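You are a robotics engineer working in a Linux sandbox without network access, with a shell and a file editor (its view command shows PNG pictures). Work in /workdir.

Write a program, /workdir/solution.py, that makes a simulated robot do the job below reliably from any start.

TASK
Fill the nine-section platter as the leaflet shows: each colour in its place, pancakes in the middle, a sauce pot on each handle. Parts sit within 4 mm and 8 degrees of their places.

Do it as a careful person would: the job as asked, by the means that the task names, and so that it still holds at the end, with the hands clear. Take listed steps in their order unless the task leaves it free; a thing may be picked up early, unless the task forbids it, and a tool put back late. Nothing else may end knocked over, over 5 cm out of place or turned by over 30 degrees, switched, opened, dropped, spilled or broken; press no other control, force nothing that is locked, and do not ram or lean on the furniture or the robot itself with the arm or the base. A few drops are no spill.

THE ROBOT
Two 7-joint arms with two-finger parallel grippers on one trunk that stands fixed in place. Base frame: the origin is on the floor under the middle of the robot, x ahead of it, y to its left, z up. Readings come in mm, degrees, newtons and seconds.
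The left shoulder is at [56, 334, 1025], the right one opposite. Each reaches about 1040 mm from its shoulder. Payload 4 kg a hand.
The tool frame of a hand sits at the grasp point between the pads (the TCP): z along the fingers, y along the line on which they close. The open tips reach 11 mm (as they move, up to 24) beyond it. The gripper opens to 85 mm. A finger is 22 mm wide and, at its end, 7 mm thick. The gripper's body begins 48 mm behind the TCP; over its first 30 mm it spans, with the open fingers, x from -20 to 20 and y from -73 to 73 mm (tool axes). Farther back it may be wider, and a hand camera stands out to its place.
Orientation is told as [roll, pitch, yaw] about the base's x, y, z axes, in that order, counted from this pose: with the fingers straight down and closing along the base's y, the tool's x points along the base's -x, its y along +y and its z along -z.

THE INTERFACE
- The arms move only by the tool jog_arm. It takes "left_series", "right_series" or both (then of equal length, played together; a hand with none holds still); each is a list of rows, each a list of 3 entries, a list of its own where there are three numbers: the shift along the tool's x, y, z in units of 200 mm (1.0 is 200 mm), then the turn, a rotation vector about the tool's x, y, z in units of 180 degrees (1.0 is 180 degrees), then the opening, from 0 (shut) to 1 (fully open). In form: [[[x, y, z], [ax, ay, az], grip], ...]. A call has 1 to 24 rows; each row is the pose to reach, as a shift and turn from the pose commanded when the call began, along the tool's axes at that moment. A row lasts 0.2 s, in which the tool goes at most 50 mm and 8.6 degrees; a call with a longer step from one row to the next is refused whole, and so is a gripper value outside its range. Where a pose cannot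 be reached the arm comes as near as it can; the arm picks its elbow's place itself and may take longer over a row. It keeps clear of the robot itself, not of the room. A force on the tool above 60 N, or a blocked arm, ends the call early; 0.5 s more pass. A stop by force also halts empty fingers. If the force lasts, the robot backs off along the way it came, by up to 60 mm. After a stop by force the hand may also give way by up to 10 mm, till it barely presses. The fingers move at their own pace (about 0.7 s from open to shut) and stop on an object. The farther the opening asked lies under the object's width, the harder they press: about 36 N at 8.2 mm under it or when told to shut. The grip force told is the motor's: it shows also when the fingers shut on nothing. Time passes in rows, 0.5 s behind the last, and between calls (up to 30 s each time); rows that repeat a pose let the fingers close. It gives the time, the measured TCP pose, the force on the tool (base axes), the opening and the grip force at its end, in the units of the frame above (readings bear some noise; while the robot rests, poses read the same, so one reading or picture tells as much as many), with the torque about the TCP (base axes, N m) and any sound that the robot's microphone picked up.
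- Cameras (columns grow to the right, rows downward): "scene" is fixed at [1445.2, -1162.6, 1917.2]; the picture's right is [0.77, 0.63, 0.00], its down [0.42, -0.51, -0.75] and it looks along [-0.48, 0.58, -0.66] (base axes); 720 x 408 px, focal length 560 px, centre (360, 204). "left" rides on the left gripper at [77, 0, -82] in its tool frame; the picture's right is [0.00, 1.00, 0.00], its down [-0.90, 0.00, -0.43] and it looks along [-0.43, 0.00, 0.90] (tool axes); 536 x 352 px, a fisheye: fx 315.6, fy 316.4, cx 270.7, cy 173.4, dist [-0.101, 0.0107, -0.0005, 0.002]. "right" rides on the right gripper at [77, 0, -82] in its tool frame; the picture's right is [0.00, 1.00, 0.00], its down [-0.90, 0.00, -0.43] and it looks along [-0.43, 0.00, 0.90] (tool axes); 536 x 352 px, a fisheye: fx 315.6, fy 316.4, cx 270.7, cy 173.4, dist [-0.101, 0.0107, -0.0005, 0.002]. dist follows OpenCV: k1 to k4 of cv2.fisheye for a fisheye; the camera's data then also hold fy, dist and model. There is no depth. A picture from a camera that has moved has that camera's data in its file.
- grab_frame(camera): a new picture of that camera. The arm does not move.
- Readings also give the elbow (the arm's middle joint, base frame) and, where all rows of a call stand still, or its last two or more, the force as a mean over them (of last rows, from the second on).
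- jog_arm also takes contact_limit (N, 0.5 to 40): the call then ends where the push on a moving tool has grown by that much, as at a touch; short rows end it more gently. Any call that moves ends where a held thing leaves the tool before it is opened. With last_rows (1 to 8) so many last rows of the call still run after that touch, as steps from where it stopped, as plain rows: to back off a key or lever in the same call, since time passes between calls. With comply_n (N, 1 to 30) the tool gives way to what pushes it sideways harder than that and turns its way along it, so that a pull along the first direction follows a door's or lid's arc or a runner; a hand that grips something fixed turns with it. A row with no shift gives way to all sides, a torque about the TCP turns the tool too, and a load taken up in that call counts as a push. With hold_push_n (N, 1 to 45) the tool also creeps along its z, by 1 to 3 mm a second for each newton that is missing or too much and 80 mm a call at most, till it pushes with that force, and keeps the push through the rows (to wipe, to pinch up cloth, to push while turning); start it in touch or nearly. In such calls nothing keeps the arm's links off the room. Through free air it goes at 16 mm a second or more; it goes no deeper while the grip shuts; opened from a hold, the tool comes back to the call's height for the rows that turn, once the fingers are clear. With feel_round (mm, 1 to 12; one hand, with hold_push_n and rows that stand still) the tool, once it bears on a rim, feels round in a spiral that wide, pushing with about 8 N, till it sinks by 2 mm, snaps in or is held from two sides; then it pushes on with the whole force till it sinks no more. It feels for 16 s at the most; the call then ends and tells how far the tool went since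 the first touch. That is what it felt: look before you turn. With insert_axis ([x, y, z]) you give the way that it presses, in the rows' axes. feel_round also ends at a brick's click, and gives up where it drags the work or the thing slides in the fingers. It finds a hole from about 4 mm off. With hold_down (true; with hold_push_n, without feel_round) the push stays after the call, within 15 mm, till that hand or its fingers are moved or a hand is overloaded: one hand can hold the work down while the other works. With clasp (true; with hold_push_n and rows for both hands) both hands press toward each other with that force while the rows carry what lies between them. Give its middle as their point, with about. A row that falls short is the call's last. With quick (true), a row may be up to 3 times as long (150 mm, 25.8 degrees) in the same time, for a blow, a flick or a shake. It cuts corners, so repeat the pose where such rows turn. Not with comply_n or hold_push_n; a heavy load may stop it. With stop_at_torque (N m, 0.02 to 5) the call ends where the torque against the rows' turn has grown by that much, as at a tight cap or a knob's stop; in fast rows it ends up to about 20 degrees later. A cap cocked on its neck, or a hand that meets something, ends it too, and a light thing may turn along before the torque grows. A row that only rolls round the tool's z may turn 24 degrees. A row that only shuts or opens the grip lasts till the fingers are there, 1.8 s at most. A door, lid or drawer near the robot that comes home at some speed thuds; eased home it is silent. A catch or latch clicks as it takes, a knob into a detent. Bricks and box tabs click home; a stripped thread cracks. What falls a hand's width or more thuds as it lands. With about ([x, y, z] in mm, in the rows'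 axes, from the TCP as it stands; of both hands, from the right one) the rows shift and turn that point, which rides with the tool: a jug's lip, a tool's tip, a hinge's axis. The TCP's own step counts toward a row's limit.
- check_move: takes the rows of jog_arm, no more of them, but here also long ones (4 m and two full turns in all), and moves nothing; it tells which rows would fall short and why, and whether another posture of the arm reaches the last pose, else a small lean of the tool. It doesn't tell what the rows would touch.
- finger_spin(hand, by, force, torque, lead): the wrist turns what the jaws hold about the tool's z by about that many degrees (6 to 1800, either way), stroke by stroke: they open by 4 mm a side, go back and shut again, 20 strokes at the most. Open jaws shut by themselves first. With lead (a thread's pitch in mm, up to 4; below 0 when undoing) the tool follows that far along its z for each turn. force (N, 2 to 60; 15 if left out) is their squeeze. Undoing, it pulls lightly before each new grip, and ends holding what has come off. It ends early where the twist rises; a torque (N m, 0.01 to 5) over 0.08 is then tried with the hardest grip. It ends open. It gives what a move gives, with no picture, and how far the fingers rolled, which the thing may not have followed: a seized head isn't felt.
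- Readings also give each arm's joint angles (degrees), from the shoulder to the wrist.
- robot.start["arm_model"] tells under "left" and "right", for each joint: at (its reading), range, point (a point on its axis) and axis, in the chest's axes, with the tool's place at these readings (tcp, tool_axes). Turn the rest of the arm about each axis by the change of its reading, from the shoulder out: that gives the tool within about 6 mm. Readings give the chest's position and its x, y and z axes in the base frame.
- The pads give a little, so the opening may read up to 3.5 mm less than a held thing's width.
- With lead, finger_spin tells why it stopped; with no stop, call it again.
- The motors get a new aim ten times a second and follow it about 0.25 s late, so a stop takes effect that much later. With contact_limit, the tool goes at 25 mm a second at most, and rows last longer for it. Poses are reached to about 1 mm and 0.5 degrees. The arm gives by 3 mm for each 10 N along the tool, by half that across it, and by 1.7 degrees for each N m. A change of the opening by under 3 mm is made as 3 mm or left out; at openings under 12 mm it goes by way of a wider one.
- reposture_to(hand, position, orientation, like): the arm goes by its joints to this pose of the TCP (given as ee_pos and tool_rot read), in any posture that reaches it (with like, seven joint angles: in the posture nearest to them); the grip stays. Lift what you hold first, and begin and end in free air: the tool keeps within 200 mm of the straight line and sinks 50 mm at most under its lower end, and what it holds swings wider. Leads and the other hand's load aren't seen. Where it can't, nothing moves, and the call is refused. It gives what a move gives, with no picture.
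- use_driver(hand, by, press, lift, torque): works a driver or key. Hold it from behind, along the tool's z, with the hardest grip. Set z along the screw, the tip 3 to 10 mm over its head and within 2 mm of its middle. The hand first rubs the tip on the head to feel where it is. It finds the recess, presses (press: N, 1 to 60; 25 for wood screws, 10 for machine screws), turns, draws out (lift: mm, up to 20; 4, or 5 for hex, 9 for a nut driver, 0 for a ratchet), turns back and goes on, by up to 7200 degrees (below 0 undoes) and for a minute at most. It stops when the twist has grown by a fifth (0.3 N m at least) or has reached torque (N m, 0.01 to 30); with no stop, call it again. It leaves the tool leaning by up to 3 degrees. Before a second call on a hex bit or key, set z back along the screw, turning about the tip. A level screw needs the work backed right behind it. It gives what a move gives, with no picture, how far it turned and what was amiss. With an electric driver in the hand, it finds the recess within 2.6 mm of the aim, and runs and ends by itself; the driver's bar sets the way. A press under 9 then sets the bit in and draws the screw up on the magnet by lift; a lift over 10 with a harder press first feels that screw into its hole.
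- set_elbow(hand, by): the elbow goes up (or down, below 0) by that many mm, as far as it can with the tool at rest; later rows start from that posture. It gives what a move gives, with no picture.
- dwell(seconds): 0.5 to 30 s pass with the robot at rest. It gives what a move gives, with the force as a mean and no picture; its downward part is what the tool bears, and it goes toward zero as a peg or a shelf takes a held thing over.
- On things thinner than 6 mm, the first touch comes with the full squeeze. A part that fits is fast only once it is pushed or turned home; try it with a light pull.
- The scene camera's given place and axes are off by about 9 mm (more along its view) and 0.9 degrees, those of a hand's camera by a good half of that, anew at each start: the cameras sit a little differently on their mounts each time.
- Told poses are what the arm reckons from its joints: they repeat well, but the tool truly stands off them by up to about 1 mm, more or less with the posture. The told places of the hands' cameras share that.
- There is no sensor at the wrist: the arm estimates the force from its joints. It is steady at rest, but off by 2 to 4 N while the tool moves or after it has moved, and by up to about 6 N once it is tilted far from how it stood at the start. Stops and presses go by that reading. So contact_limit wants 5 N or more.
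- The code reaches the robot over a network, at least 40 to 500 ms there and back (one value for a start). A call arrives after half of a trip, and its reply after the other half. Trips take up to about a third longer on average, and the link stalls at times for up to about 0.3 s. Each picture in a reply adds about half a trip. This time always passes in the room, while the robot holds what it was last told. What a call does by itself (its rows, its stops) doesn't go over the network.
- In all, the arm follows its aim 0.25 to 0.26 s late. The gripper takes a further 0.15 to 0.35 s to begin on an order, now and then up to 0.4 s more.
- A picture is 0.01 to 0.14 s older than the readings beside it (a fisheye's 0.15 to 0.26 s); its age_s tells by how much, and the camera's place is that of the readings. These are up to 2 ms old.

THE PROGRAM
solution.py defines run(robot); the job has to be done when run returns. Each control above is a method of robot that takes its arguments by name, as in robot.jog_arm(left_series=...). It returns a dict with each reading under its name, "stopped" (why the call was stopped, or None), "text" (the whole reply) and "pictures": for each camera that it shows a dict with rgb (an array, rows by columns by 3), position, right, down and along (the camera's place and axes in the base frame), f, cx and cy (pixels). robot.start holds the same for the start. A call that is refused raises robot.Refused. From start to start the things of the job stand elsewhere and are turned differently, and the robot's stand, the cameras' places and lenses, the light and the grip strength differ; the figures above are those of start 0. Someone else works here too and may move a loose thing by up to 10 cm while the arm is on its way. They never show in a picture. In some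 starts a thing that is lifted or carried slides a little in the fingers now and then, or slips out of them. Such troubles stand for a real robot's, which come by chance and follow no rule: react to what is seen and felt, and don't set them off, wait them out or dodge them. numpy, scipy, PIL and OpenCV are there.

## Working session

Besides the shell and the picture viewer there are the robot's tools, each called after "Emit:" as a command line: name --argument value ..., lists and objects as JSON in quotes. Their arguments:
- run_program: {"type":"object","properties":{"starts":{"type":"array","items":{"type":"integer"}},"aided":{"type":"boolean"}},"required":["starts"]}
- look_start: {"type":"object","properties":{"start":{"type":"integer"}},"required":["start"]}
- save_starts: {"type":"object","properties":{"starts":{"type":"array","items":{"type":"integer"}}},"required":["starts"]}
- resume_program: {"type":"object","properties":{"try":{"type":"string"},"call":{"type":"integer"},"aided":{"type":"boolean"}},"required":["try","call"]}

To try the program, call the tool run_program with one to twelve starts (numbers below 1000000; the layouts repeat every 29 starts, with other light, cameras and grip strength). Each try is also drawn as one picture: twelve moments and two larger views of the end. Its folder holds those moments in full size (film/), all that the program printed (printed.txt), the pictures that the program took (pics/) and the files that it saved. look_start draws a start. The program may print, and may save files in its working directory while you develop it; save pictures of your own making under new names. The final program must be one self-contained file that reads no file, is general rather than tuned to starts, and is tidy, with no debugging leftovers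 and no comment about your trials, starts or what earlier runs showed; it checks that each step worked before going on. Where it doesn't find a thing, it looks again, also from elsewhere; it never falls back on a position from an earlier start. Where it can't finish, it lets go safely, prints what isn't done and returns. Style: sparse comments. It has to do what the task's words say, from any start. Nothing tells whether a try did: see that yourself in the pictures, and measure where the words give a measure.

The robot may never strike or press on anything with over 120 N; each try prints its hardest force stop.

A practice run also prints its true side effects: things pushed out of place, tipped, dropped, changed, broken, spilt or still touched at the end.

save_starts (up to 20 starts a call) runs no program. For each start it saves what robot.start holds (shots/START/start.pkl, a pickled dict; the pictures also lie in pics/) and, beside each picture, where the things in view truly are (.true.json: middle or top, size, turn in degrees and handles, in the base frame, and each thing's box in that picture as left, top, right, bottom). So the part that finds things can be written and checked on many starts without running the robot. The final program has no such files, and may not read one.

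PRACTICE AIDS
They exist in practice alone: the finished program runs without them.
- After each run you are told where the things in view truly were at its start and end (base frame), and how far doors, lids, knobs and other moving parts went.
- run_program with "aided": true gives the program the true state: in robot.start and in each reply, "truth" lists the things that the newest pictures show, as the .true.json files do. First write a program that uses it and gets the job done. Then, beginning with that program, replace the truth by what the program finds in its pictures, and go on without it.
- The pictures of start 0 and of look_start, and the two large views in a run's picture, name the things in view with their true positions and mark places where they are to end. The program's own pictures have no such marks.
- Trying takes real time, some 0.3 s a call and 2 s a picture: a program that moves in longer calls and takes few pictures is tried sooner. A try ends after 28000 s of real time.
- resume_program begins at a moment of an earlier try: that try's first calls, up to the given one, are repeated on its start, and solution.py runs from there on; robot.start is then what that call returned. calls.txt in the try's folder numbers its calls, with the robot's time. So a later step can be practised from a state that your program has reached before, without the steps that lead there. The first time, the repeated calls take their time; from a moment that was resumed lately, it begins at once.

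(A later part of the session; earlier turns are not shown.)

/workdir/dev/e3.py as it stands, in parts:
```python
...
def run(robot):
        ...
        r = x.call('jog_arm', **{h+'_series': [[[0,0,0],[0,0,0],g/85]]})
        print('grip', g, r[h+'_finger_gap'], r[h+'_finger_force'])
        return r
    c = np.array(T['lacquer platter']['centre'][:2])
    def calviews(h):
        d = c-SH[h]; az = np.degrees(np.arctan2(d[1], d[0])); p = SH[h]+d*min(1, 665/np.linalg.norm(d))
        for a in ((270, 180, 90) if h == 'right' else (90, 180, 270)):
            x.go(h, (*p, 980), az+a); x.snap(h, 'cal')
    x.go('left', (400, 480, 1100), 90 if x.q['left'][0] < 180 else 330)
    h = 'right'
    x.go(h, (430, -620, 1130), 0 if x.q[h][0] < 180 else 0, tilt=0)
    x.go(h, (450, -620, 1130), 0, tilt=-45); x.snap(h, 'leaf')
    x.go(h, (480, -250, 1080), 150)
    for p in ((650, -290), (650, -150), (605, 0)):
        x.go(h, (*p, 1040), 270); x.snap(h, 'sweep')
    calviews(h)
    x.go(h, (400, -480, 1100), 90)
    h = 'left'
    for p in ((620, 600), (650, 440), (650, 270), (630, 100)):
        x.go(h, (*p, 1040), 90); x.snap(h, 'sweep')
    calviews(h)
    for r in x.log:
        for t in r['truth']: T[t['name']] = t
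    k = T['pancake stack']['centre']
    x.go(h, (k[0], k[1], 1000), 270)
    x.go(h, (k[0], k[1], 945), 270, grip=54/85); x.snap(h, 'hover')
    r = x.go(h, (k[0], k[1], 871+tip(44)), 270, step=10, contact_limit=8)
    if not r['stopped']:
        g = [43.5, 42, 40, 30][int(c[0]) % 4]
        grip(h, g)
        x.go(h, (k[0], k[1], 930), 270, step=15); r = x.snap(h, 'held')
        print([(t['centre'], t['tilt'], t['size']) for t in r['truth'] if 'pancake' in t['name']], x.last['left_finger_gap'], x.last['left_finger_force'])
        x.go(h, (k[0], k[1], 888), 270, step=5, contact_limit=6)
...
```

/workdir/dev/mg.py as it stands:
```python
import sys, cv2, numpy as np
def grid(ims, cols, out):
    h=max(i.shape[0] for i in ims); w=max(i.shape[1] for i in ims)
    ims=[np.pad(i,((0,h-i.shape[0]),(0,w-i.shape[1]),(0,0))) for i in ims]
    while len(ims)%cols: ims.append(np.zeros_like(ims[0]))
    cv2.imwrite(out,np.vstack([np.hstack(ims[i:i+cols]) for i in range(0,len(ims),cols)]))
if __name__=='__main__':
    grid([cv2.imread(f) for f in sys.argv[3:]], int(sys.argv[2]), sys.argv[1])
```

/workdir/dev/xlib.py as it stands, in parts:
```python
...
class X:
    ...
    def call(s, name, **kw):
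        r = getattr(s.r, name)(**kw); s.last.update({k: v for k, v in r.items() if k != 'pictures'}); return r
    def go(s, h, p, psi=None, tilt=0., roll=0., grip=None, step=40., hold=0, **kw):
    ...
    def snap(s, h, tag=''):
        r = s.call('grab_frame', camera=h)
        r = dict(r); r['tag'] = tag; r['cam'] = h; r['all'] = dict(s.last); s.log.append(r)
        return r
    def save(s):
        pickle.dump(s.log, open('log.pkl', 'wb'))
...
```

```bash
cd /workdir; python3 - <<'E'
import pickle
for s in (5,24,13):
    S=pickle.load(open(f'shots/{s}/start.pkl','rb')); print(s,S['left_joint angles'],S['right_joint angles'])
    L=pickle.load(open(f'runs/006_start{s}/log.pkl','rb'))
    for r in L[:1]+L[1:11:3]:
        a=r['all']; h=r['cam']; print('  ',h,a[h+'_ee_pos'],a[h+'_tool_rot'][2],a[h+'_joint angles'],a[h+'_elbow'], a['left_joint angles'] if r['tag']=='leaf' else '')
import numpy as np
for s in range(29):
    S=pickle.load(open(f'shots/{s}/start.pkl','rb')); print(s,np.round(S['left_joint angles']).astype(int),np.round(S['right_joint angles']).astype(int))
import sys; sys.path.insert(0,'dev')
from mg import *
L=pickle.load(open(f'runs/006_start5/log.pkl','rb'))
ims=[r['pictures'][r['cam']]['rgb'][...,::-1] for r in L]
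grid([ims[i] for i in (0,1,2,3,7,8,9,10,15)],3,'v/a.png')
E
```

```text
5 [-1.0, 19.2, -39.5, 79.5, 12.1, 85.5, 142.1] [-33.6, 15.2, -67.8, 79.2, 14.0, 94.7, 147.6]
   right [449.2, -620.8, 1129.5] -0.1 [-55.7, 5.0, 4.6, 102.8, -47.8, 56.6, -98.2] [76.0, -364.1, 1444.0] [-33.6, 8.6, -11.2, 87.4, 1.5, 84.3, 112.3]
   right [650.9, -289.2, 1039.9] -89.5 [-13.2, 48.8, -51.8, 45.6, 36.3, 97.3, 69.2] [363.0, -408.9, 1306.0] 
   right [633.2, -5.3, 980.1] -59.9 [19.7, 60.9, -50.3, 28.2, 42.7, 99.7, 78.7] [405.9, -214.1, 1234.1] 
   left [620.5, 599.7, 1040.1] 90.1 [-28.0, 48.2, -8.4, 34.1, 6.6, 98.2, 113.2] [333.9, 482.0, 1306.0] 
   left [629.5, 99.4, 1041.4] 89.9 [18.6, 46.3, -10.2, 38.0, 7.2, 96.1, 65.2] [349.0, 238.0, 1315.9] 
24 [119.3, -33.0, 62.8, 87.2, 30.5, 106.9, 128.8] [-12.1, 24.1, 32.6, 74.7, -12.8, 84.7, -136.4]
   right [450.0, -619.8, 1130.4] -0.1 [-29.9, 5.0, 32.6, 103.0, -49.8, 59.3, -96.6] [92.1, -356.0, 1443.9] [95.1, -28.9, 87.4, 89.4, 28.7, 91.8, 83.0]
   right [649.9, -290.6, 1039.8] -90.2 [-4.5, 42.9, -21.6, 46.8, 14.3, 92.3, 78.8] [342.9, -357.9, 1335.0] 
   right [549.8, 109.2, 980.2] -47.6 [36.3, 56.6, -24.0, 30.2, 20.0, 95.3, 84.3] [345.9, -128.0, 1258.0] 
   left [619.8, 600.7, 1040.3] 90.2 [136.7, -56.3, 112.7, 36.1, 52.6, 105.3, 98.9] [321.8, 558.0, 1263.0] 
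   left [635.1, 142.5, 1040.1] 90.2 [175.5, -59.3, 94.6, 44.5, 64.8, 108.2, 47.0] [419.0, 346.2, 1244.9] 
13 [-49.9, 22.1, -74.4, 83.5, 21.3, 90.3, 156.6] [23.0, 22.7, -16.1, 68.6, 6.1, 89.4, 142.0]
   right [449.2, -619.7, 1130.3] 0.3 [-10.3, 6.0, 55.3, 103.8, -52.7, 61.9, -93.5] [106.9, -347.1, 1443.0] [-63.6, 13.3, -50.3, 86.5, 10.1, 85.3, 103.1]
   right [650.6, -290.4, 1040.0] -89.8 [2.9, 41.4, -1.8, 47.0, 1.0, 91.6, 85.9] [337.9, -320.9, 1340.9] 
   right [563.6, 96.4, 981.1] -49.5 [38.2, 55.8, -8.2, 29.4, 6.8, 95.0, 88.2] [336.0, -119.0, 1261.9] 
   left [620.2, 599.2, 1040.3] 90.1 [-36.0, 51.3, -39.9, 34.4, 30.7, 100.2, 104.4] [319.8, 526.7, 1290.9] 
   left [628.6, 99.4, 1040.4] 89.7 [11.1, 49.6, -38.1, 37.7, 28.5, 98.5, 56.7] [373.1, 274.9, 1301.0] 
0 [ -47    5   -1   89    0   86 -134] [  -9    5   36   78   -3   97 -135]
1 [  7  14 -23  76   5  91 151] [ -20    5   30   77   -3   98 -131]
2 [ -14    5   31   78   -3   98 -135] [ -24    5   24   77   -2   98 -132]
3 [ -48    4   -2   88    0   88 -134] [-29  19 -68  82  17  91 142]
4 [ 30   4  -3  75   0 101 147] [ -19    5   30   78   -3   98 -131]
5 [ -1  19 -40  80  12  86 142] [-34  15 -68  79  14  95 148]
6 [ -2  16 -36  82  10  85 146] [ -50    5   -9   81    1   94 -139]
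7 [ -6   7 -26  79   3  94 160] [ 34   9  -3  71   0 100 143]
8 [ -1  13 -30  79   6  90 151] [ -4  13 -35  78   8  91 150]
9 [ -22    6   30   74   -3  102 -128] [ 37  11  -2  78   0  91 141]
10 [-27  19 -66  81  17  91 142] [ -29    5   11   94   -1   82 -140]
11 [ -30    5   21   78   -2   98 -129] [  -5    5   38   80   -3   96 -138]
12 [ -39    4    1   90    0   86 -140] [ -48    4    0   90    0   86 -132]
13 [-50  22 -74  84  21  90 157] [ 23  23 -16  69   6  89 142]
14 [-18  18 -55  85  15  85 143] [ -34    5    8   93   -1   83 -138]
15 [  1  18 -37  76  11  90 144] [ -31    5   15   80   -1   95 -135]
16 [ 11  19 -27  69   9  94 144] [131 -31  72  79  31 109 129]
17 [ -50    5   -2   88    0   87 -132] [  -8    5   36   77   -3   99 -137]
18 [ -47    5   -1   93    0   82 -134] [ -34    4    8   88   -1   88 -138]
19 [ -34    5    9   93   -1   83 -137] [ -51    5   -5   92    0   83 -135]
20 [ -49    4   -2   85    0   91 -132] [ 37  11  -1  69   0 100 142]
21 [ 28  -1   0  80   0 101 152] [  8  19 -30  73  10  90 143]
22 [ -29    5   18   77   -2   98 -133] [ -4  14 -37  75   8  93 149]
23 [ -37    4    6   88    0   88 -137] [ -3  15 -36  79   9  88 147]
24 [119 -33  63  87  30 107 129] [ -12   24   33   75  -13   85 -136]
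25 [ -15    5   26   82   -2   94 -140] [ -67    5  -19   90    2   86 -132]
26 [ 13  20 -26  72   9  90 143] [ -53    5   -4   93    0   81 -130]
27 [ -2   7 -22  82   3  92 160] [ -19    5   26   77   -2   98 -135]
28 [ -21    5   27   77   -2   98 -132] [ -37    5    6   82    0   94 -138]
```

View /workdir/v/a.png

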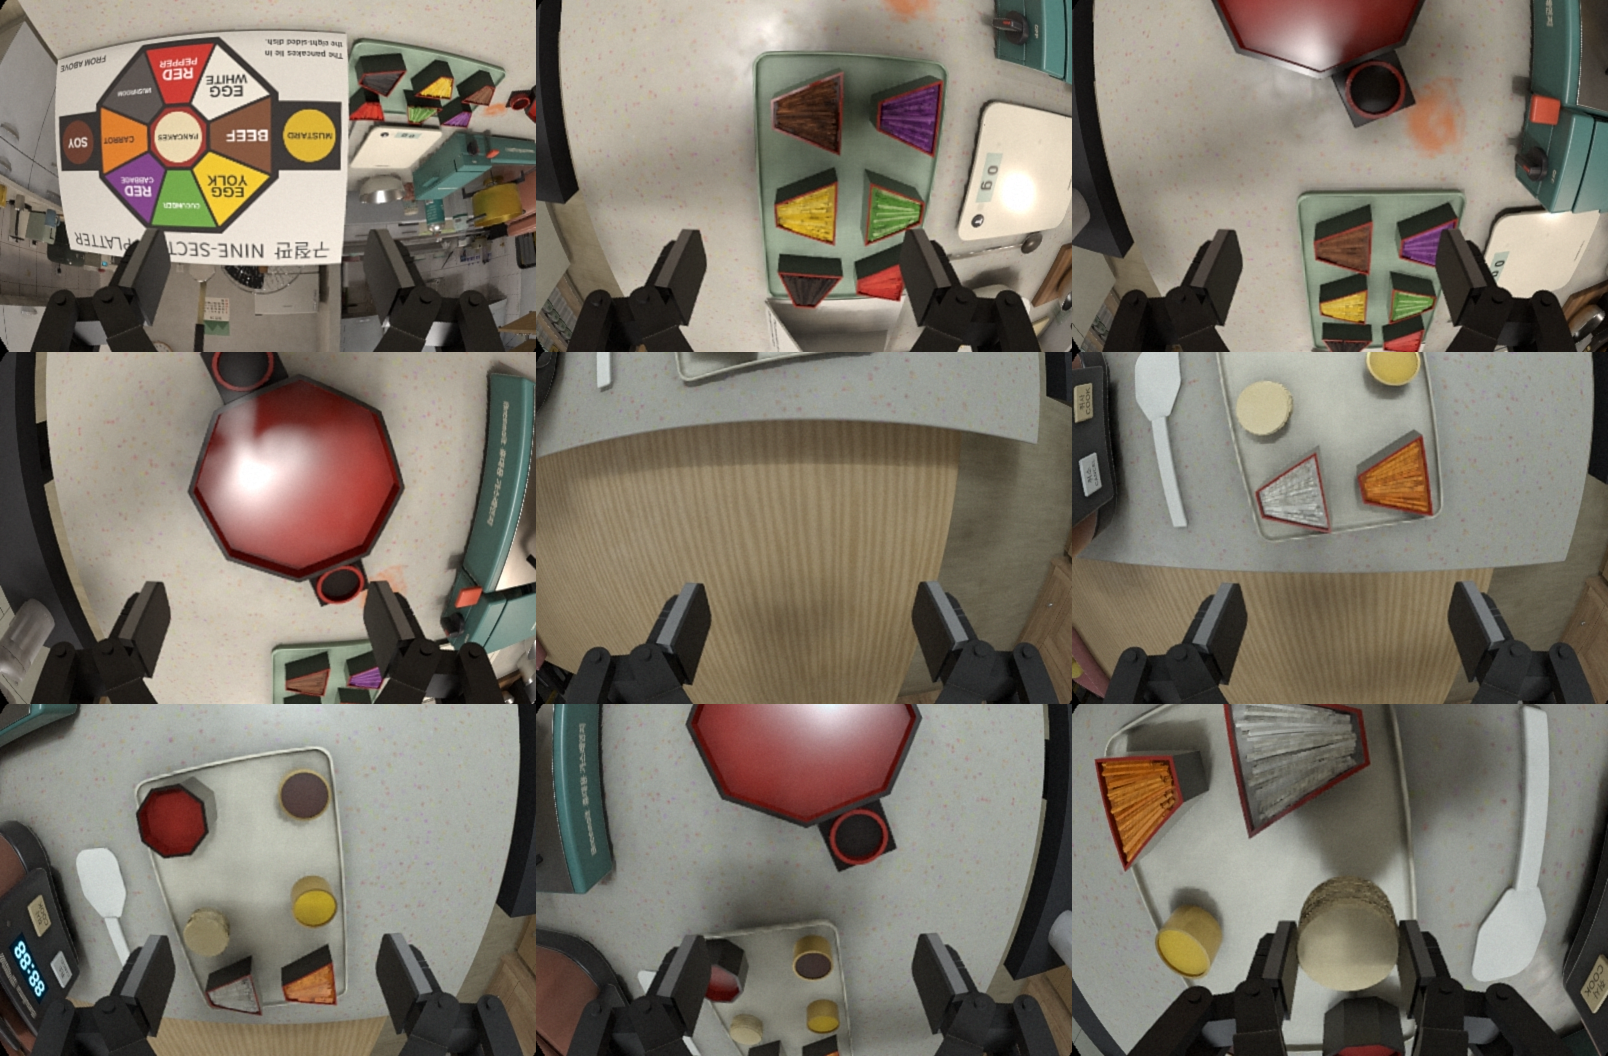

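```bash
cd /workdir; python3 - <<'E'
s=open('dev/e3.py').read()
s=s.replace("""    x.go('left', (400, 480, 1100), 90 if x.q['left'][0] < 180 else 330)
    h = 'right'
    x.go(h, (430, -620, 1130), 0 if x.q[h][0] < 180 else 0, tilt=0)
""","""    for h, sg, psi in (('left', 1, 90), ('right', -1, 0)):
        p = [420, sg*(480 if sg > 0 else 560), 1150]; az = np.degrees(np.arctan2(p[1]-sg*330, 360))
        t0 = x.last['time_s']
        r = x.call('reposture_to', hand=h, position=p, orientation=[0, 0, psi], like=[-sg*az, 12, 0, 80, 0, 88, sg*(180-psi+az)])
        print('repost', r[h+'_joint angles'], r[h+'_ee_pos'], round(r['time_s']-t0, 1), r['stopped']); x.q[h] = np.array([psi, 0., 0.])
""")
s=s.replace("x.go(h, (450, -620, 1130), 0, tilt=-45)","x.go(h, (450, -650, 1130), 0, tilt=-45)")
i=s.index("    x.go(h, (k[0], k[1], 1000), 270)")
s=s[:i]+"""    for n in ('pancake stack', 'mustard pot', 'soy sauce pot', 'eight-sided dish', 'egg white dish'):
        k = T[n]['centre']
        x.go(h, (min(k[0], 700), k[1], 965), 270 if int(k[0]) % 2 else 100, grip=54/85); x.snap(h, 'hover')
    x.save()
"""
s=s.replace("(620, 600), (650, 440), (650, 270), (630, 100)","(630, 540), (650, 390), (650, 240), (625, 90)")
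open('dev/e3.py','w').write(s)
E
cat dev/xlib.py dev/e3.py > solution.py
```

```text
(no output)
```

Emit:
run_program --starts '[16,53,7,19,25,27]' --aided true

```text
start 16: the program ran to its end; ended at 84 s after 46 calls; force stops 0; side effects: none; picture: runs/007_start16/film.png
truly, at the start (base frame, mm): lacquer platter middle [722.0, -61.0, 861.0], turned -87.0 degrees; cucumber dish middle [739.0, -415.0, 871.0], turned 92.0 degrees; egg yolk dish middle [653.0, -415.0, 871.0], turned -89.0 degrees; beef dish middle [653.0, -320.0, 871.0], turned -90.0 degrees; egg white dish middle [703.0, 390.0, 871.0], turned 97.0 degrees; red pepper dish middle [739.0, -510.0, 871.0], turned -87.0 degrees; mushroom dish middle [653.0, -510.0, 871.0], turned -94.0 degrees; carrot dish middle [618.0, 379.0, 871.0], turned 100.0 degrees; red cabbage dish middle [739.0, -320.0, 871.0], turned -90.0 degrees; eight-sided dish middle [736.0, 197.0, 877.0], turned -83.0 degrees; pancake stack middle [722.0, 313.0, 867.0], turned -83.0 degrees; mustard pot middle [656.0, 241.0, 868.0], turned 71.0 degrees; soy sauce pot middle [651.0, 169.0, 868.0], turned 70.0 degrees; small cream tray middle [673.0, 290.0, 856.0], turned -83.0 degrees
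truly, at the end (base frame, mm): lacquer platter middle [722.0, -61.0, 861.0], turned -87.0 degrees; cucumber dish middle [739.0, -415.0, 871.0], turned 92.0 degrees; egg yolk dish middle [653.0, -415.0, 871.0], turned -89.0 degrees; beef dish middle [653.0, -320.0, 871.0], turned -90.0 degrees; egg white dish middle [703.0, 390.0, 871.0], turned 97.0 degrees; red pepper dish middle [739.0, -510.0, 871.0], turned -87.0 degrees; mushroom dish middle [653.0, -510.0, 871.0], turned -94.0 degrees; carrot dish middle [618.0, 379.0, 871.0], turned 100.0 degrees; red cabbage dish middle [739.0, -320.0, 871.0], turned -90.0 degrees; eight-sided dish middle [736.0, 197.0, 877.0], turned -83.0 degrees; pancake stack middle [722.0, 313.0, 867.0], turned -83.0 degrees; mustard pot middle [656.0, 241.0, 868.0], turned 71.0 degrees; soy sauce pot middle [651.0, 169.0, 868.0], turned 70.0 degrees; small cream tray middle [673.0, 290.0, 856.0], turned -83.0 degrees; rice paddle middle [835.0, 337.0, 854.0], turned -86.0 degrees; rice cooker cancel button middle [890.0, 351.0, 925.0], slid to -0.0 (shut 0.0, open 3.0)
truly, parts that move: middle island drawer slides from 0 (shut) to 359 (open) mm: 0 at the start, 0 to 0 on the way, 0 at the end; camping stove knob turns from 0 (shut) to 150 (open) degrees: 0 at the start, 0 to 0 on the way, 0 at the end; canister lever turns from 0 (shut) to 45 (open) degrees: 0 at the start, 0 to 0 on the way, 0 at the end; rice cooker cancel button slides from 0 (shut) to 3 (open) mm: -0 at the start, -0 to -0 on the way, -0 at the end; rice cooker cook button slides from 0 (shut) to 3 (open) mm: -0 at the start, -0 to -0 on the way, -0 at the end; left island drawer slides from 0 (shut) to 359 (open) mm: 0 at the start, 0 to 0 on the way, 0 at the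 end
repost [-23.1, 10.4, -0.1, 75.7, -0.1, 93.8, 113.2] [420.0, 480.5, 1150.2] 2.3 None
repost [-24.7, 15.7, 11.9, 69.1, -3.4, 95.7, -144.1] [419.7, -559.8, 1149.5] 14.5 None

start 53: the program ran to its end; ended at 73 s after 45 calls; force stops 0; side effects: none; picture: runs/007_start53/film.png
truly, at the start (base frame, mm): lacquer platter middle [649.0, 199.0, 861.0], turned 173.0 degrees; cucumber dish middle [739.0, -215.0, 871.0], turned 92.0 degrees; egg yolk dish middle [653.0, -215.0, 871.0], turned -89.0 degrees; beef dish middle [653.0, -120.0, 871.0], turned -90.0 degrees; egg white dish middle [717.0, 600.0, 871.0], turned 92.0 degrees; red pepper dish middle [739.0, -310.0, 871.0], turned -87.0 degrees; mushroom dish middle [653.0, -310.0, 871.0], turned -94.0 degrees; carrot dish middle [631.0, 597.0, 871.0], turned 95.0 degrees; red cabbage dish middle [739.0, -120.0, 871.0], turned -90.0 degrees; eight-sided dish middle [732.0, 406.0, 877.0], turned -88.0 degrees; pancake stack middle [729.0, 522.0, 867.0], turned -88.0 degrees; mustard pot middle [623.0, 478.0, 868.0], turned -163.0 degrees; soy sauce pot middle [623.0, 393.0, 868.0], turned 110.0 degrees; leaflet middle [696.0, -582.0, 983.0], turned -90.0 degrees; right island drawer middle [564.0, -537.0, 713.0], slid to 0.0 (shut 0.0, open 359.0)
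truly, at the end (base frame, mm): lacquer platter middle [649.0, 199.0, 861.0], turned 173.0 degrees; cucumber dish middle [739.0, -215.0, 871.0], turned 92.0 degrees; egg yolk dish middle [653.0, -215.0, 871.0], turned -89.0 degrees; beef dish middle [653.0, -120.0, 871.0], turned -90.0 degrees; egg white dish middle [717.0, 600.0, 871.0], turned 92.0 degrees; red pepper dish middle [739.0, -310.0, 871.0], turned -87.0 degrees; mushroom dish middle [653.0, -310.0, 871.0], turned -94.0 degrees; carrot dish middle [631.0, 597.0, 871.0], turned 95.0 degrees; red cabbage dish middle [739.0, -120.0, 871.0], turned -90.0 degrees; eight-sided dish middle [732.0, 406.0, 877.0], turned -88.0 degrees; pancake stack middle [729.0, 522.0, 867.0], turned -88.0 degrees; mustard pot middle [623.0, 478.0, 868.0], turned -163.0 degrees; soy sauce pot middle [623.0, 393.0, 868.0], turned 110.0 degrees; small cream tray middle [677.0, 504.0, 856.0], turned -88.0 degrees; rice paddle middle [835.0, 538.0, 854.0], turned -86.0 degrees; rice cooker cancel button middle [890.0, 551.0, 925.0], slid to -0.0 (shut 0.0, open 3.0)
truly, parts that move: right island drawer slides from 0 (shut) to 359 (open) mm: 0 at the start, 0 to 0 on the way, 0 at the end; kitchen scale tare button slides from 0 (shut) to 2 (open) mm: -0 at the start, -0 to -0 on the way, -0 at the end; camping stove knob turns from 0 (shut) to 150 (open) degrees: 0 at the start, 0 to 0 on the way, 0 at the end; canister lever turns from 0 (shut) to 45 (open) degrees: 0 at the start, 0 to 0 on the way, 0 at the end; middle island drawer slides from 0 (shut) to 359 (open) mm: 0 at the start, 0 to 0 on the way, 0 at the end; rice cooker cancel button slides from 0 (shut) to 3 (open) mm: -0 at the start, -0 to -0 on the way, -0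 at the end; rice cooker cook button slides from 0 (shut) to 3 (open) mm: -0 at the start, -0 to -0 on the way, -0 at the end; left island drawer slides from 0 (shut) to 359 (open) mm: 0 at the start, 0 to 0 on the way, 0 at the end
repost [-22.9, 10.5, -0.1, 75.8, 0.0, 93.7, 112.7] [420.5, 480.4, 1149.8] 12.6 None
repost [-26.1, 15.6, 9.7, 69.0, -2.6, 95.6, -144.9] [419.3, -560.2, 1150.8] 1.8 None

start 7: the program ran to its end; ended at 88 s after 47 calls; force stops 0; side effects: none; picture: runs/007_start7/film.png
truly, at the start (base frame, mm): lacquer platter middle [650.0, 49.0, 861.0], turned -1.0 degrees; cucumber dish middle [715.0, -322.0, 871.0], turned 85.0 degrees; egg yolk dish middle [630.0, -312.0, 871.0], turned -96.0 degrees; beef dish middle [641.0, -218.0, 871.0], turned -97.0 degrees; egg white dish middle [716.0, 448.0, 871.0], turned 90.0 degrees; red pepper dish middle [703.0, -417.0, 871.0], turned -94.0 degrees; mushroom dish middle [606.0, -406.0, 871.0], turned -127.0 degrees; carrot dish middle [630.0, 447.0, 871.0], turned 93.0 degrees; red cabbage dish middle [727.0, -228.0, 871.0], turned -97.0 degrees; eight-sided dish middle [669.0, 243.0, 877.0], turned 107.0 degrees; pancake stack middle [726.0, 370.0, 867.0], turned -89.0 degrees; mustard pot middle [679.0, 313.0, 868.0], turned -89.0 degrees; soy sauce pot middle [626.0, 364.0, 868.0], turned -89.0 degrees; small cream tray middle [674.0, 353.0, 856.0], turned -89.0 degrees
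truly, at the end (base frame, mm): lacquer platter middle [650.0, 49.0, 861.0], turned -1.0 degrees; cucumber dish middle [715.0, -322.0, 871.0], turned 85.0 degrees; egg yolk dish middle [630.0, -312.0, 871.0], turned -96.0 degrees; beef dish middle [641.0, -218.0, 871.0], turned -97.0 degrees; egg white dish middle [716.0, 448.0, 871.0], turned 90.0 degrees; red pepper dish middle [703.0, -417.0, 871.0], turned -94.0 degrees; mushroom dish middle [606.0, -406.0, 871.0], turned -127.0 degrees; carrot dish middle [630.0, 447.0, 871.0], turned 93.0 degrees; red cabbage dish middle [727.0, -228.0, 871.0], turned -97.0 degrees; eight-sided dish middle [669.0, 243.0, 877.0], turned 107.0 degrees; pancake stack middle [726.0, 370.0, 867.0], turned -89.0 degrees; mustard pot middle [679.0, 313.0, 868.0], turned -89.0 degrees; soy sauce pot middle [626.0, 364.0, 868.0], turned -89.0 degrees; small cream tray middle [674.0, 353.0, 856.0], turned -89.0 degrees; rice paddle middle [835.0, 387.0, 854.0], turned -86.0 degrees; rice cooker cancel button middle [890.0, 401.0, 925.0], slid to -0.0 (shut 0.0, open 3.0)
truly, parts that move: camping stove knob turns from 0 (shut) to 150 (open) degrees: 0 at the start, 0 to 0 on the way, 0 at the end; canister lever turns from 0 (shut) to 45 (open) degrees: 0 at the start, 0 to 0 on the way, 0 at the end; rice cooker cancel button slides from 0 (shut) to 3 (open) mm: -0 at the start, -0 to -0 on the way, -0 at the end; rice cooker cook button slides from 0 (shut) to 3 (open) mm: -0 at the start, -0 to -0 on the way, -0 at the end
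repost [-24.8, 10.5, -2.6, 75.7, 0.6, 93.8, 112.3] [420.0, 480.3, 1150.1] 3.2 None
repost [-25.1, 15.7, 11.3, 69.1, -3.1, 95.6, -144.1] [420.0, -559.8, 1150.0] 15.2 None

start 19: the program ran to its end; ended at 94 s after 44 calls; force stops 0; side effects: none; picture: runs/007_start19/film.png
truly, at the start (base frame, mm): lacquer platter middle [664.0, -5.0, 861.0], turned -122.0 degrees; cucumber dish middle [739.0, -365.0, 871.0], turned 92.0 degrees; egg yolk dish middle [653.0, -365.0, 871.0], turned -89.0 degrees; beef dish middle [661.0, -262.0, 871.0], turned 178.0 degrees; egg white dish middle [739.0, 450.0, 871.0], turned 89.0 degrees; red pepper dish middle [739.0, -460.0, 871.0], turned -87.0 degrees; mushroom dish middle [653.0, -460.0, 871.0], turned -94.0 degrees; carrot dish middle [653.0, 450.0, 871.0], turned 93.0 degrees; red cabbage dish middle [739.0, -270.0, 871.0], turned -90.0 degrees; eight-sided dish middle [747.0, 255.0, 877.0], turned -90.0 degrees; pancake stack middle [748.0, 371.0, 867.0], turned -90.0 degrees; mustard pot middle [701.0, 315.0, 868.0], turned -90.0 degrees; soy sauce pot middle [643.0, 344.0, 868.0], turned 90.0 degrees; leaflet middle [696.0, -732.0, 983.0], turned -90.0 degrees
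truly, at the end (base frame, mm): lacquer platter middle [664.0, -5.0, 861.0], turned -122.0 degrees; cucumber dish middle [739.0, -365.0, 871.0], turned 92.0 degrees; egg yolk dish middle [653.0, -365.0, 871.0], turned -89.0 degrees; beef dish middle [661.0, -262.0, 871.0], turned 178.0 degrees; egg white dish middle [739.0, 450.0, 871.0], turned 89.0 degrees; red pepper dish middle [739.0, -460.0, 871.0], turned -87.0 degrees; mushroom dish middle [653.0, -460.0, 871.0], turned -94.0 degrees; carrot dish middle [653.0, 450.0, 871.0], turned 93.0 degrees; red cabbage dish middle [739.0, -270.0, 871.0], turned -90.0 degrees; eight-sided dish middle [747.0, 255.0, 877.0], turned -90.0 degrees; pancake stack middle [748.0, 371.0, 867.0], turned -90.0 degrees; mustard pot middle [701.0, 315.0, 868.0], turned -90.0 degrees; soy sauce pot middle [643.0, 344.0, 868.0], turned 90.0 degrees; small cream tray middle [696.0, 355.0, 856.0], turned -90.0 degrees; rice paddle middle [835.0, 388.0, 854.0], turned -86.0 degrees; rice cooker cancel button middle [890.0, 401.0, 925.0], slid to -0.0 (shut 0.0, open 3.0)
truly, parts that move: right island drawer slides from 0 (shut) to 359 (open) mm: 0 at the start, 0 to 0 on the way, 0 at the end; middle island drawer slides from 0 (shut) to 359 (open) mm: 0 at the start, 0 to 0 on the way, 0 at the end; camping stove knob turns from 0 (shut) to 150 (open) degrees: 0 at the start, 0 to 0 on the way, 0 at the end; canister lever turns from 0 (shut) to 45 (open) degrees: 0 at the start, 0 to 0 on the way, 0 at the end; rice cooker cancel button slides from 0 (shut) to 3 (open) mm: -0 at the start, -0 to -0 on the way, -0 at the end; rice cooker cook button slides from 0 (shut) to 3 (open) mm: -0 at the start, -0 to -0 on the way, -0 at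 the end
repost [-23.0, 10.4, -0.2, 75.8, 0.1, 93.8, 112.6] [419.7, 479.9, 1150.0] 13.4 None
repost [-26.9, 15.8, 8.5, 68.9, -2.2, 95.7, -145.2] [420.3, -560.1, 1149.6] 2.3 None

start 25: the program ran to its end; ended at 90 s after 45 calls; force stops 0; side effects: none; picture: runs/007_start25/film.png
truly, at the start (base frame, mm): lacquer platter middle [706.0, -49.0, 861.0], turned -78.0 degrees; cucumber dish middle [717.0, -397.0, 871.0], turned 91.0 degrees; egg yolk dish middle [630.0, -396.0, 871.0], turned -90.0 degrees; beef dish middle [635.0, -288.0, 871.0], turned -93.0 degrees; egg white dish middle [734.0, 398.0, 871.0], turned 85.0 degrees; red pepper dish middle [715.0, -492.0, 871.0], turned -87.0 degrees; mushroom dish middle [629.0, -491.0, 871.0], turned -94.0 degrees; carrot dish middle [649.0, 422.0, 871.0], turned -5.0 degrees; red cabbage dish middle [717.0, -302.0, 871.0], turned -90.0 degrees; eight-sided dish middle [728.0, 203.0, 877.0], turned -94.0 degrees; pancake stack middle [744.0, 310.0, 867.0], turned 60.0 degrees; mustard pot middle [635.0, 190.0, 868.0], turned 32.0 degrees; soy sauce pot middle [650.0, 268.0, 868.0], turned -49.0 degrees
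truly, at the end (base frame, mm): lacquer platter middle [706.0, -49.0, 861.0], turned -78.0 degrees; cucumber dish middle [717.0, -397.0, 871.0], turned 91.0 degrees; egg yolk dish middle [630.0, -396.0, 871.0], turned -90.0 degrees; beef dish middle [635.0, -288.0, 871.0], turned -93.0 degrees; egg white dish middle [734.0, 398.0, 871.0], turned 85.0 degrees; red pepper dish middle [715.0, -492.0, 871.0], turned -87.0 degrees; mushroom dish middle [629.0, -491.0, 871.0], turned -94.0 degrees; carrot dish middle [649.0, 422.0, 871.0], turned -5.0 degrees; red cabbage dish middle [717.0, -302.0, 871.0], turned -90.0 degrees; eight-sided dish middle [728.0, 203.0, 877.0], turned -94.0 degrees; pancake stack middle [744.0, 310.0, 867.0], turned 60.0 degrees; mustard pot middle [635.0, 190.0, 868.0], turned 32.0 degrees; soy sauce pot middle [650.0, 268.0, 868.0], turned -49.0 degrees; small cream tray middle [684.0, 307.0, 856.0], turned -94.0 degrees; rice paddle middle [835.0, 337.0, 854.0], turned -86.0 degrees; rice cooker cancel button middle [890.0, 351.0, 925.0], slid to -0.0 (shut 0.0, open 3.0)
truly, parts that move: camping stove knob turns from 0 (shut) to 150 (open) degrees: 0 at the start, 0 to 0 on the way, 0 at the end; canister lever turns from 0 (shut) to 45 (open) degrees: 0 at the start, 0 to 0 on the way, 0 at the end; rice cooker cancel button slides from 0 (shut) to 3 (open) mm: -0 at the start, -0 to -0 on the way, -0 at the end; rice cooker cook button slides from 0 (shut) to 3 (open) mm: -0 at the start, -0 to -0 on the way, -0 at the end
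repost [-24.8, 10.4, -2.3, 75.9, 0.2, 93.6, 112.3] [420.1, 479.7, 1149.9] 13.5 None
repost [-26.6, 15.6, 8.9, 69.1, -2.5, 95.5, -144.8] [420.1, -559.8, 1149.8] 2.8 None

start 27: the program ran to its end; ended at 75 s after 45 calls; force stops 0; side effects: none; picture: runs/007_start27/film.png
truly, at the start (base frame, mm): lacquer platter middle [636.0, 23.0, 861.0], turned 98.0 degrees; cucumber dish middle [696.0, -303.0, 871.0], turned 91.0 degrees; egg yolk dish middle [609.0, -302.0, 871.0], turned -90.0 degrees; beef dish middle [611.0, -207.0, 871.0], turned -91.0 degrees; egg white dish middle [706.0, 464.0, 871.0], turned 89.0 degrees; red pepper dish middle [694.0, -398.0, 871.0], turned -88.0 degrees; mushroom dish middle [608.0, -397.0, 871.0], turned -95.0 degrees; carrot dish middle [620.0, 465.0, 871.0], turned 92.0 degrees; red cabbage dish middle [697.0, -208.0, 871.0], turned -91.0 degrees; eight-sided dish middle [711.0, 269.0, 877.0], turned -91.0 degrees; pancake stack middle [632.0, 262.0, 867.0], turned -126.0 degrees; mustard pot middle [720.0, 344.0, 868.0], turned -179.0 degrees; soy sauce pot middle [603.0, 365.0, 868.0], turned 122.0 degrees; small cream tray middle [662.0, 369.0, 856.0], turned -91.0 degrees; leaflet middle [683.0, -680.0, 983.0], turned -89.0 degrees
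truly, at the end (base frame, mm): lacquer platter middle [636.0, 23.0, 861.0], turned 98.0 degrees; cucumber dish middle [696.0, -303.0, 871.0], turned 91.0 degrees; egg yolk dish middle [609.0, -302.0, 871.0], turned -90.0 degrees; beef dish middle [611.0, -207.0, 871.0], turned -91.0 degrees; egg white dish middle [706.0, 464.0, 871.0], turned 89.0 degrees; red pepper dish middle [694.0, -398.0, 871.0], turned -88.0 degrees; mushroom dish middle [608.0, -397.0, 871.0], turned -95.0 degrees; carrot dish middle [620.0, 465.0, 871.0], turned 92.0 degrees; red cabbage dish middle [697.0, -208.0, 871.0], turned -91.0 degrees; eight-sided dish middle [711.0, 269.0, 877.0], turned -91.0 degrees; pancake stack middle [632.0, 262.0, 867.0], turned -126.0 degrees; mustard pot middle [720.0, 344.0, 868.0], turned -179.0 degrees; soy sauce pot middle [603.0, 365.0, 868.0], turned 122.0 degrees; small cream tray middle [662.0, 369.0, 856.0], turned -91.0 degrees; rice paddle middle [835.0, 437.0, 854.0], turned -86.0 degrees; rice cooker cancel button middle [890.0, 451.0, 925.0], slid to -0.0 (shut 0.0, open 3.0)
truly, parts that move: right island drawer slides from 0 (shut) to 359 (open) mm: 0 at the start, 0 to 0 on the way, 0 at the end; camping stove knob turns from 0 (shut) to 150 (open) degrees: 0 at the start, 0 to 0 on the way, 0 at the end; canister lever turns from 0 (shut) to 45 (open) degrees: 0 at the start, 0 to 0 on the way, 0 at the end; kitchen scale tare button slides from 0 (shut) to 2 (open) mm: -0 at the start, -0 to -0 on the way, -0 at the end; rice cooker cancel button slides from 0 (shut) to 3 (open) mm: -0 at the start, -0 to -0 on the way, -0 at the end; rice cooker cook button slides from 0 (shut) to 3 (open) mm: -0 at the start, -0 to -0 on the way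, -0 at the end
repost [-21.6, 10.7, 1.7, 75.5, -0.3, 94.2, 113.4] [419.7, 480.6, 1149.9] 3.2 None
repost [-26.3, 15.8, 9.3, 69.0, -2.4, 95.6, -145.0] [420.2, -560.3, 1149.6] 1.8 None
```

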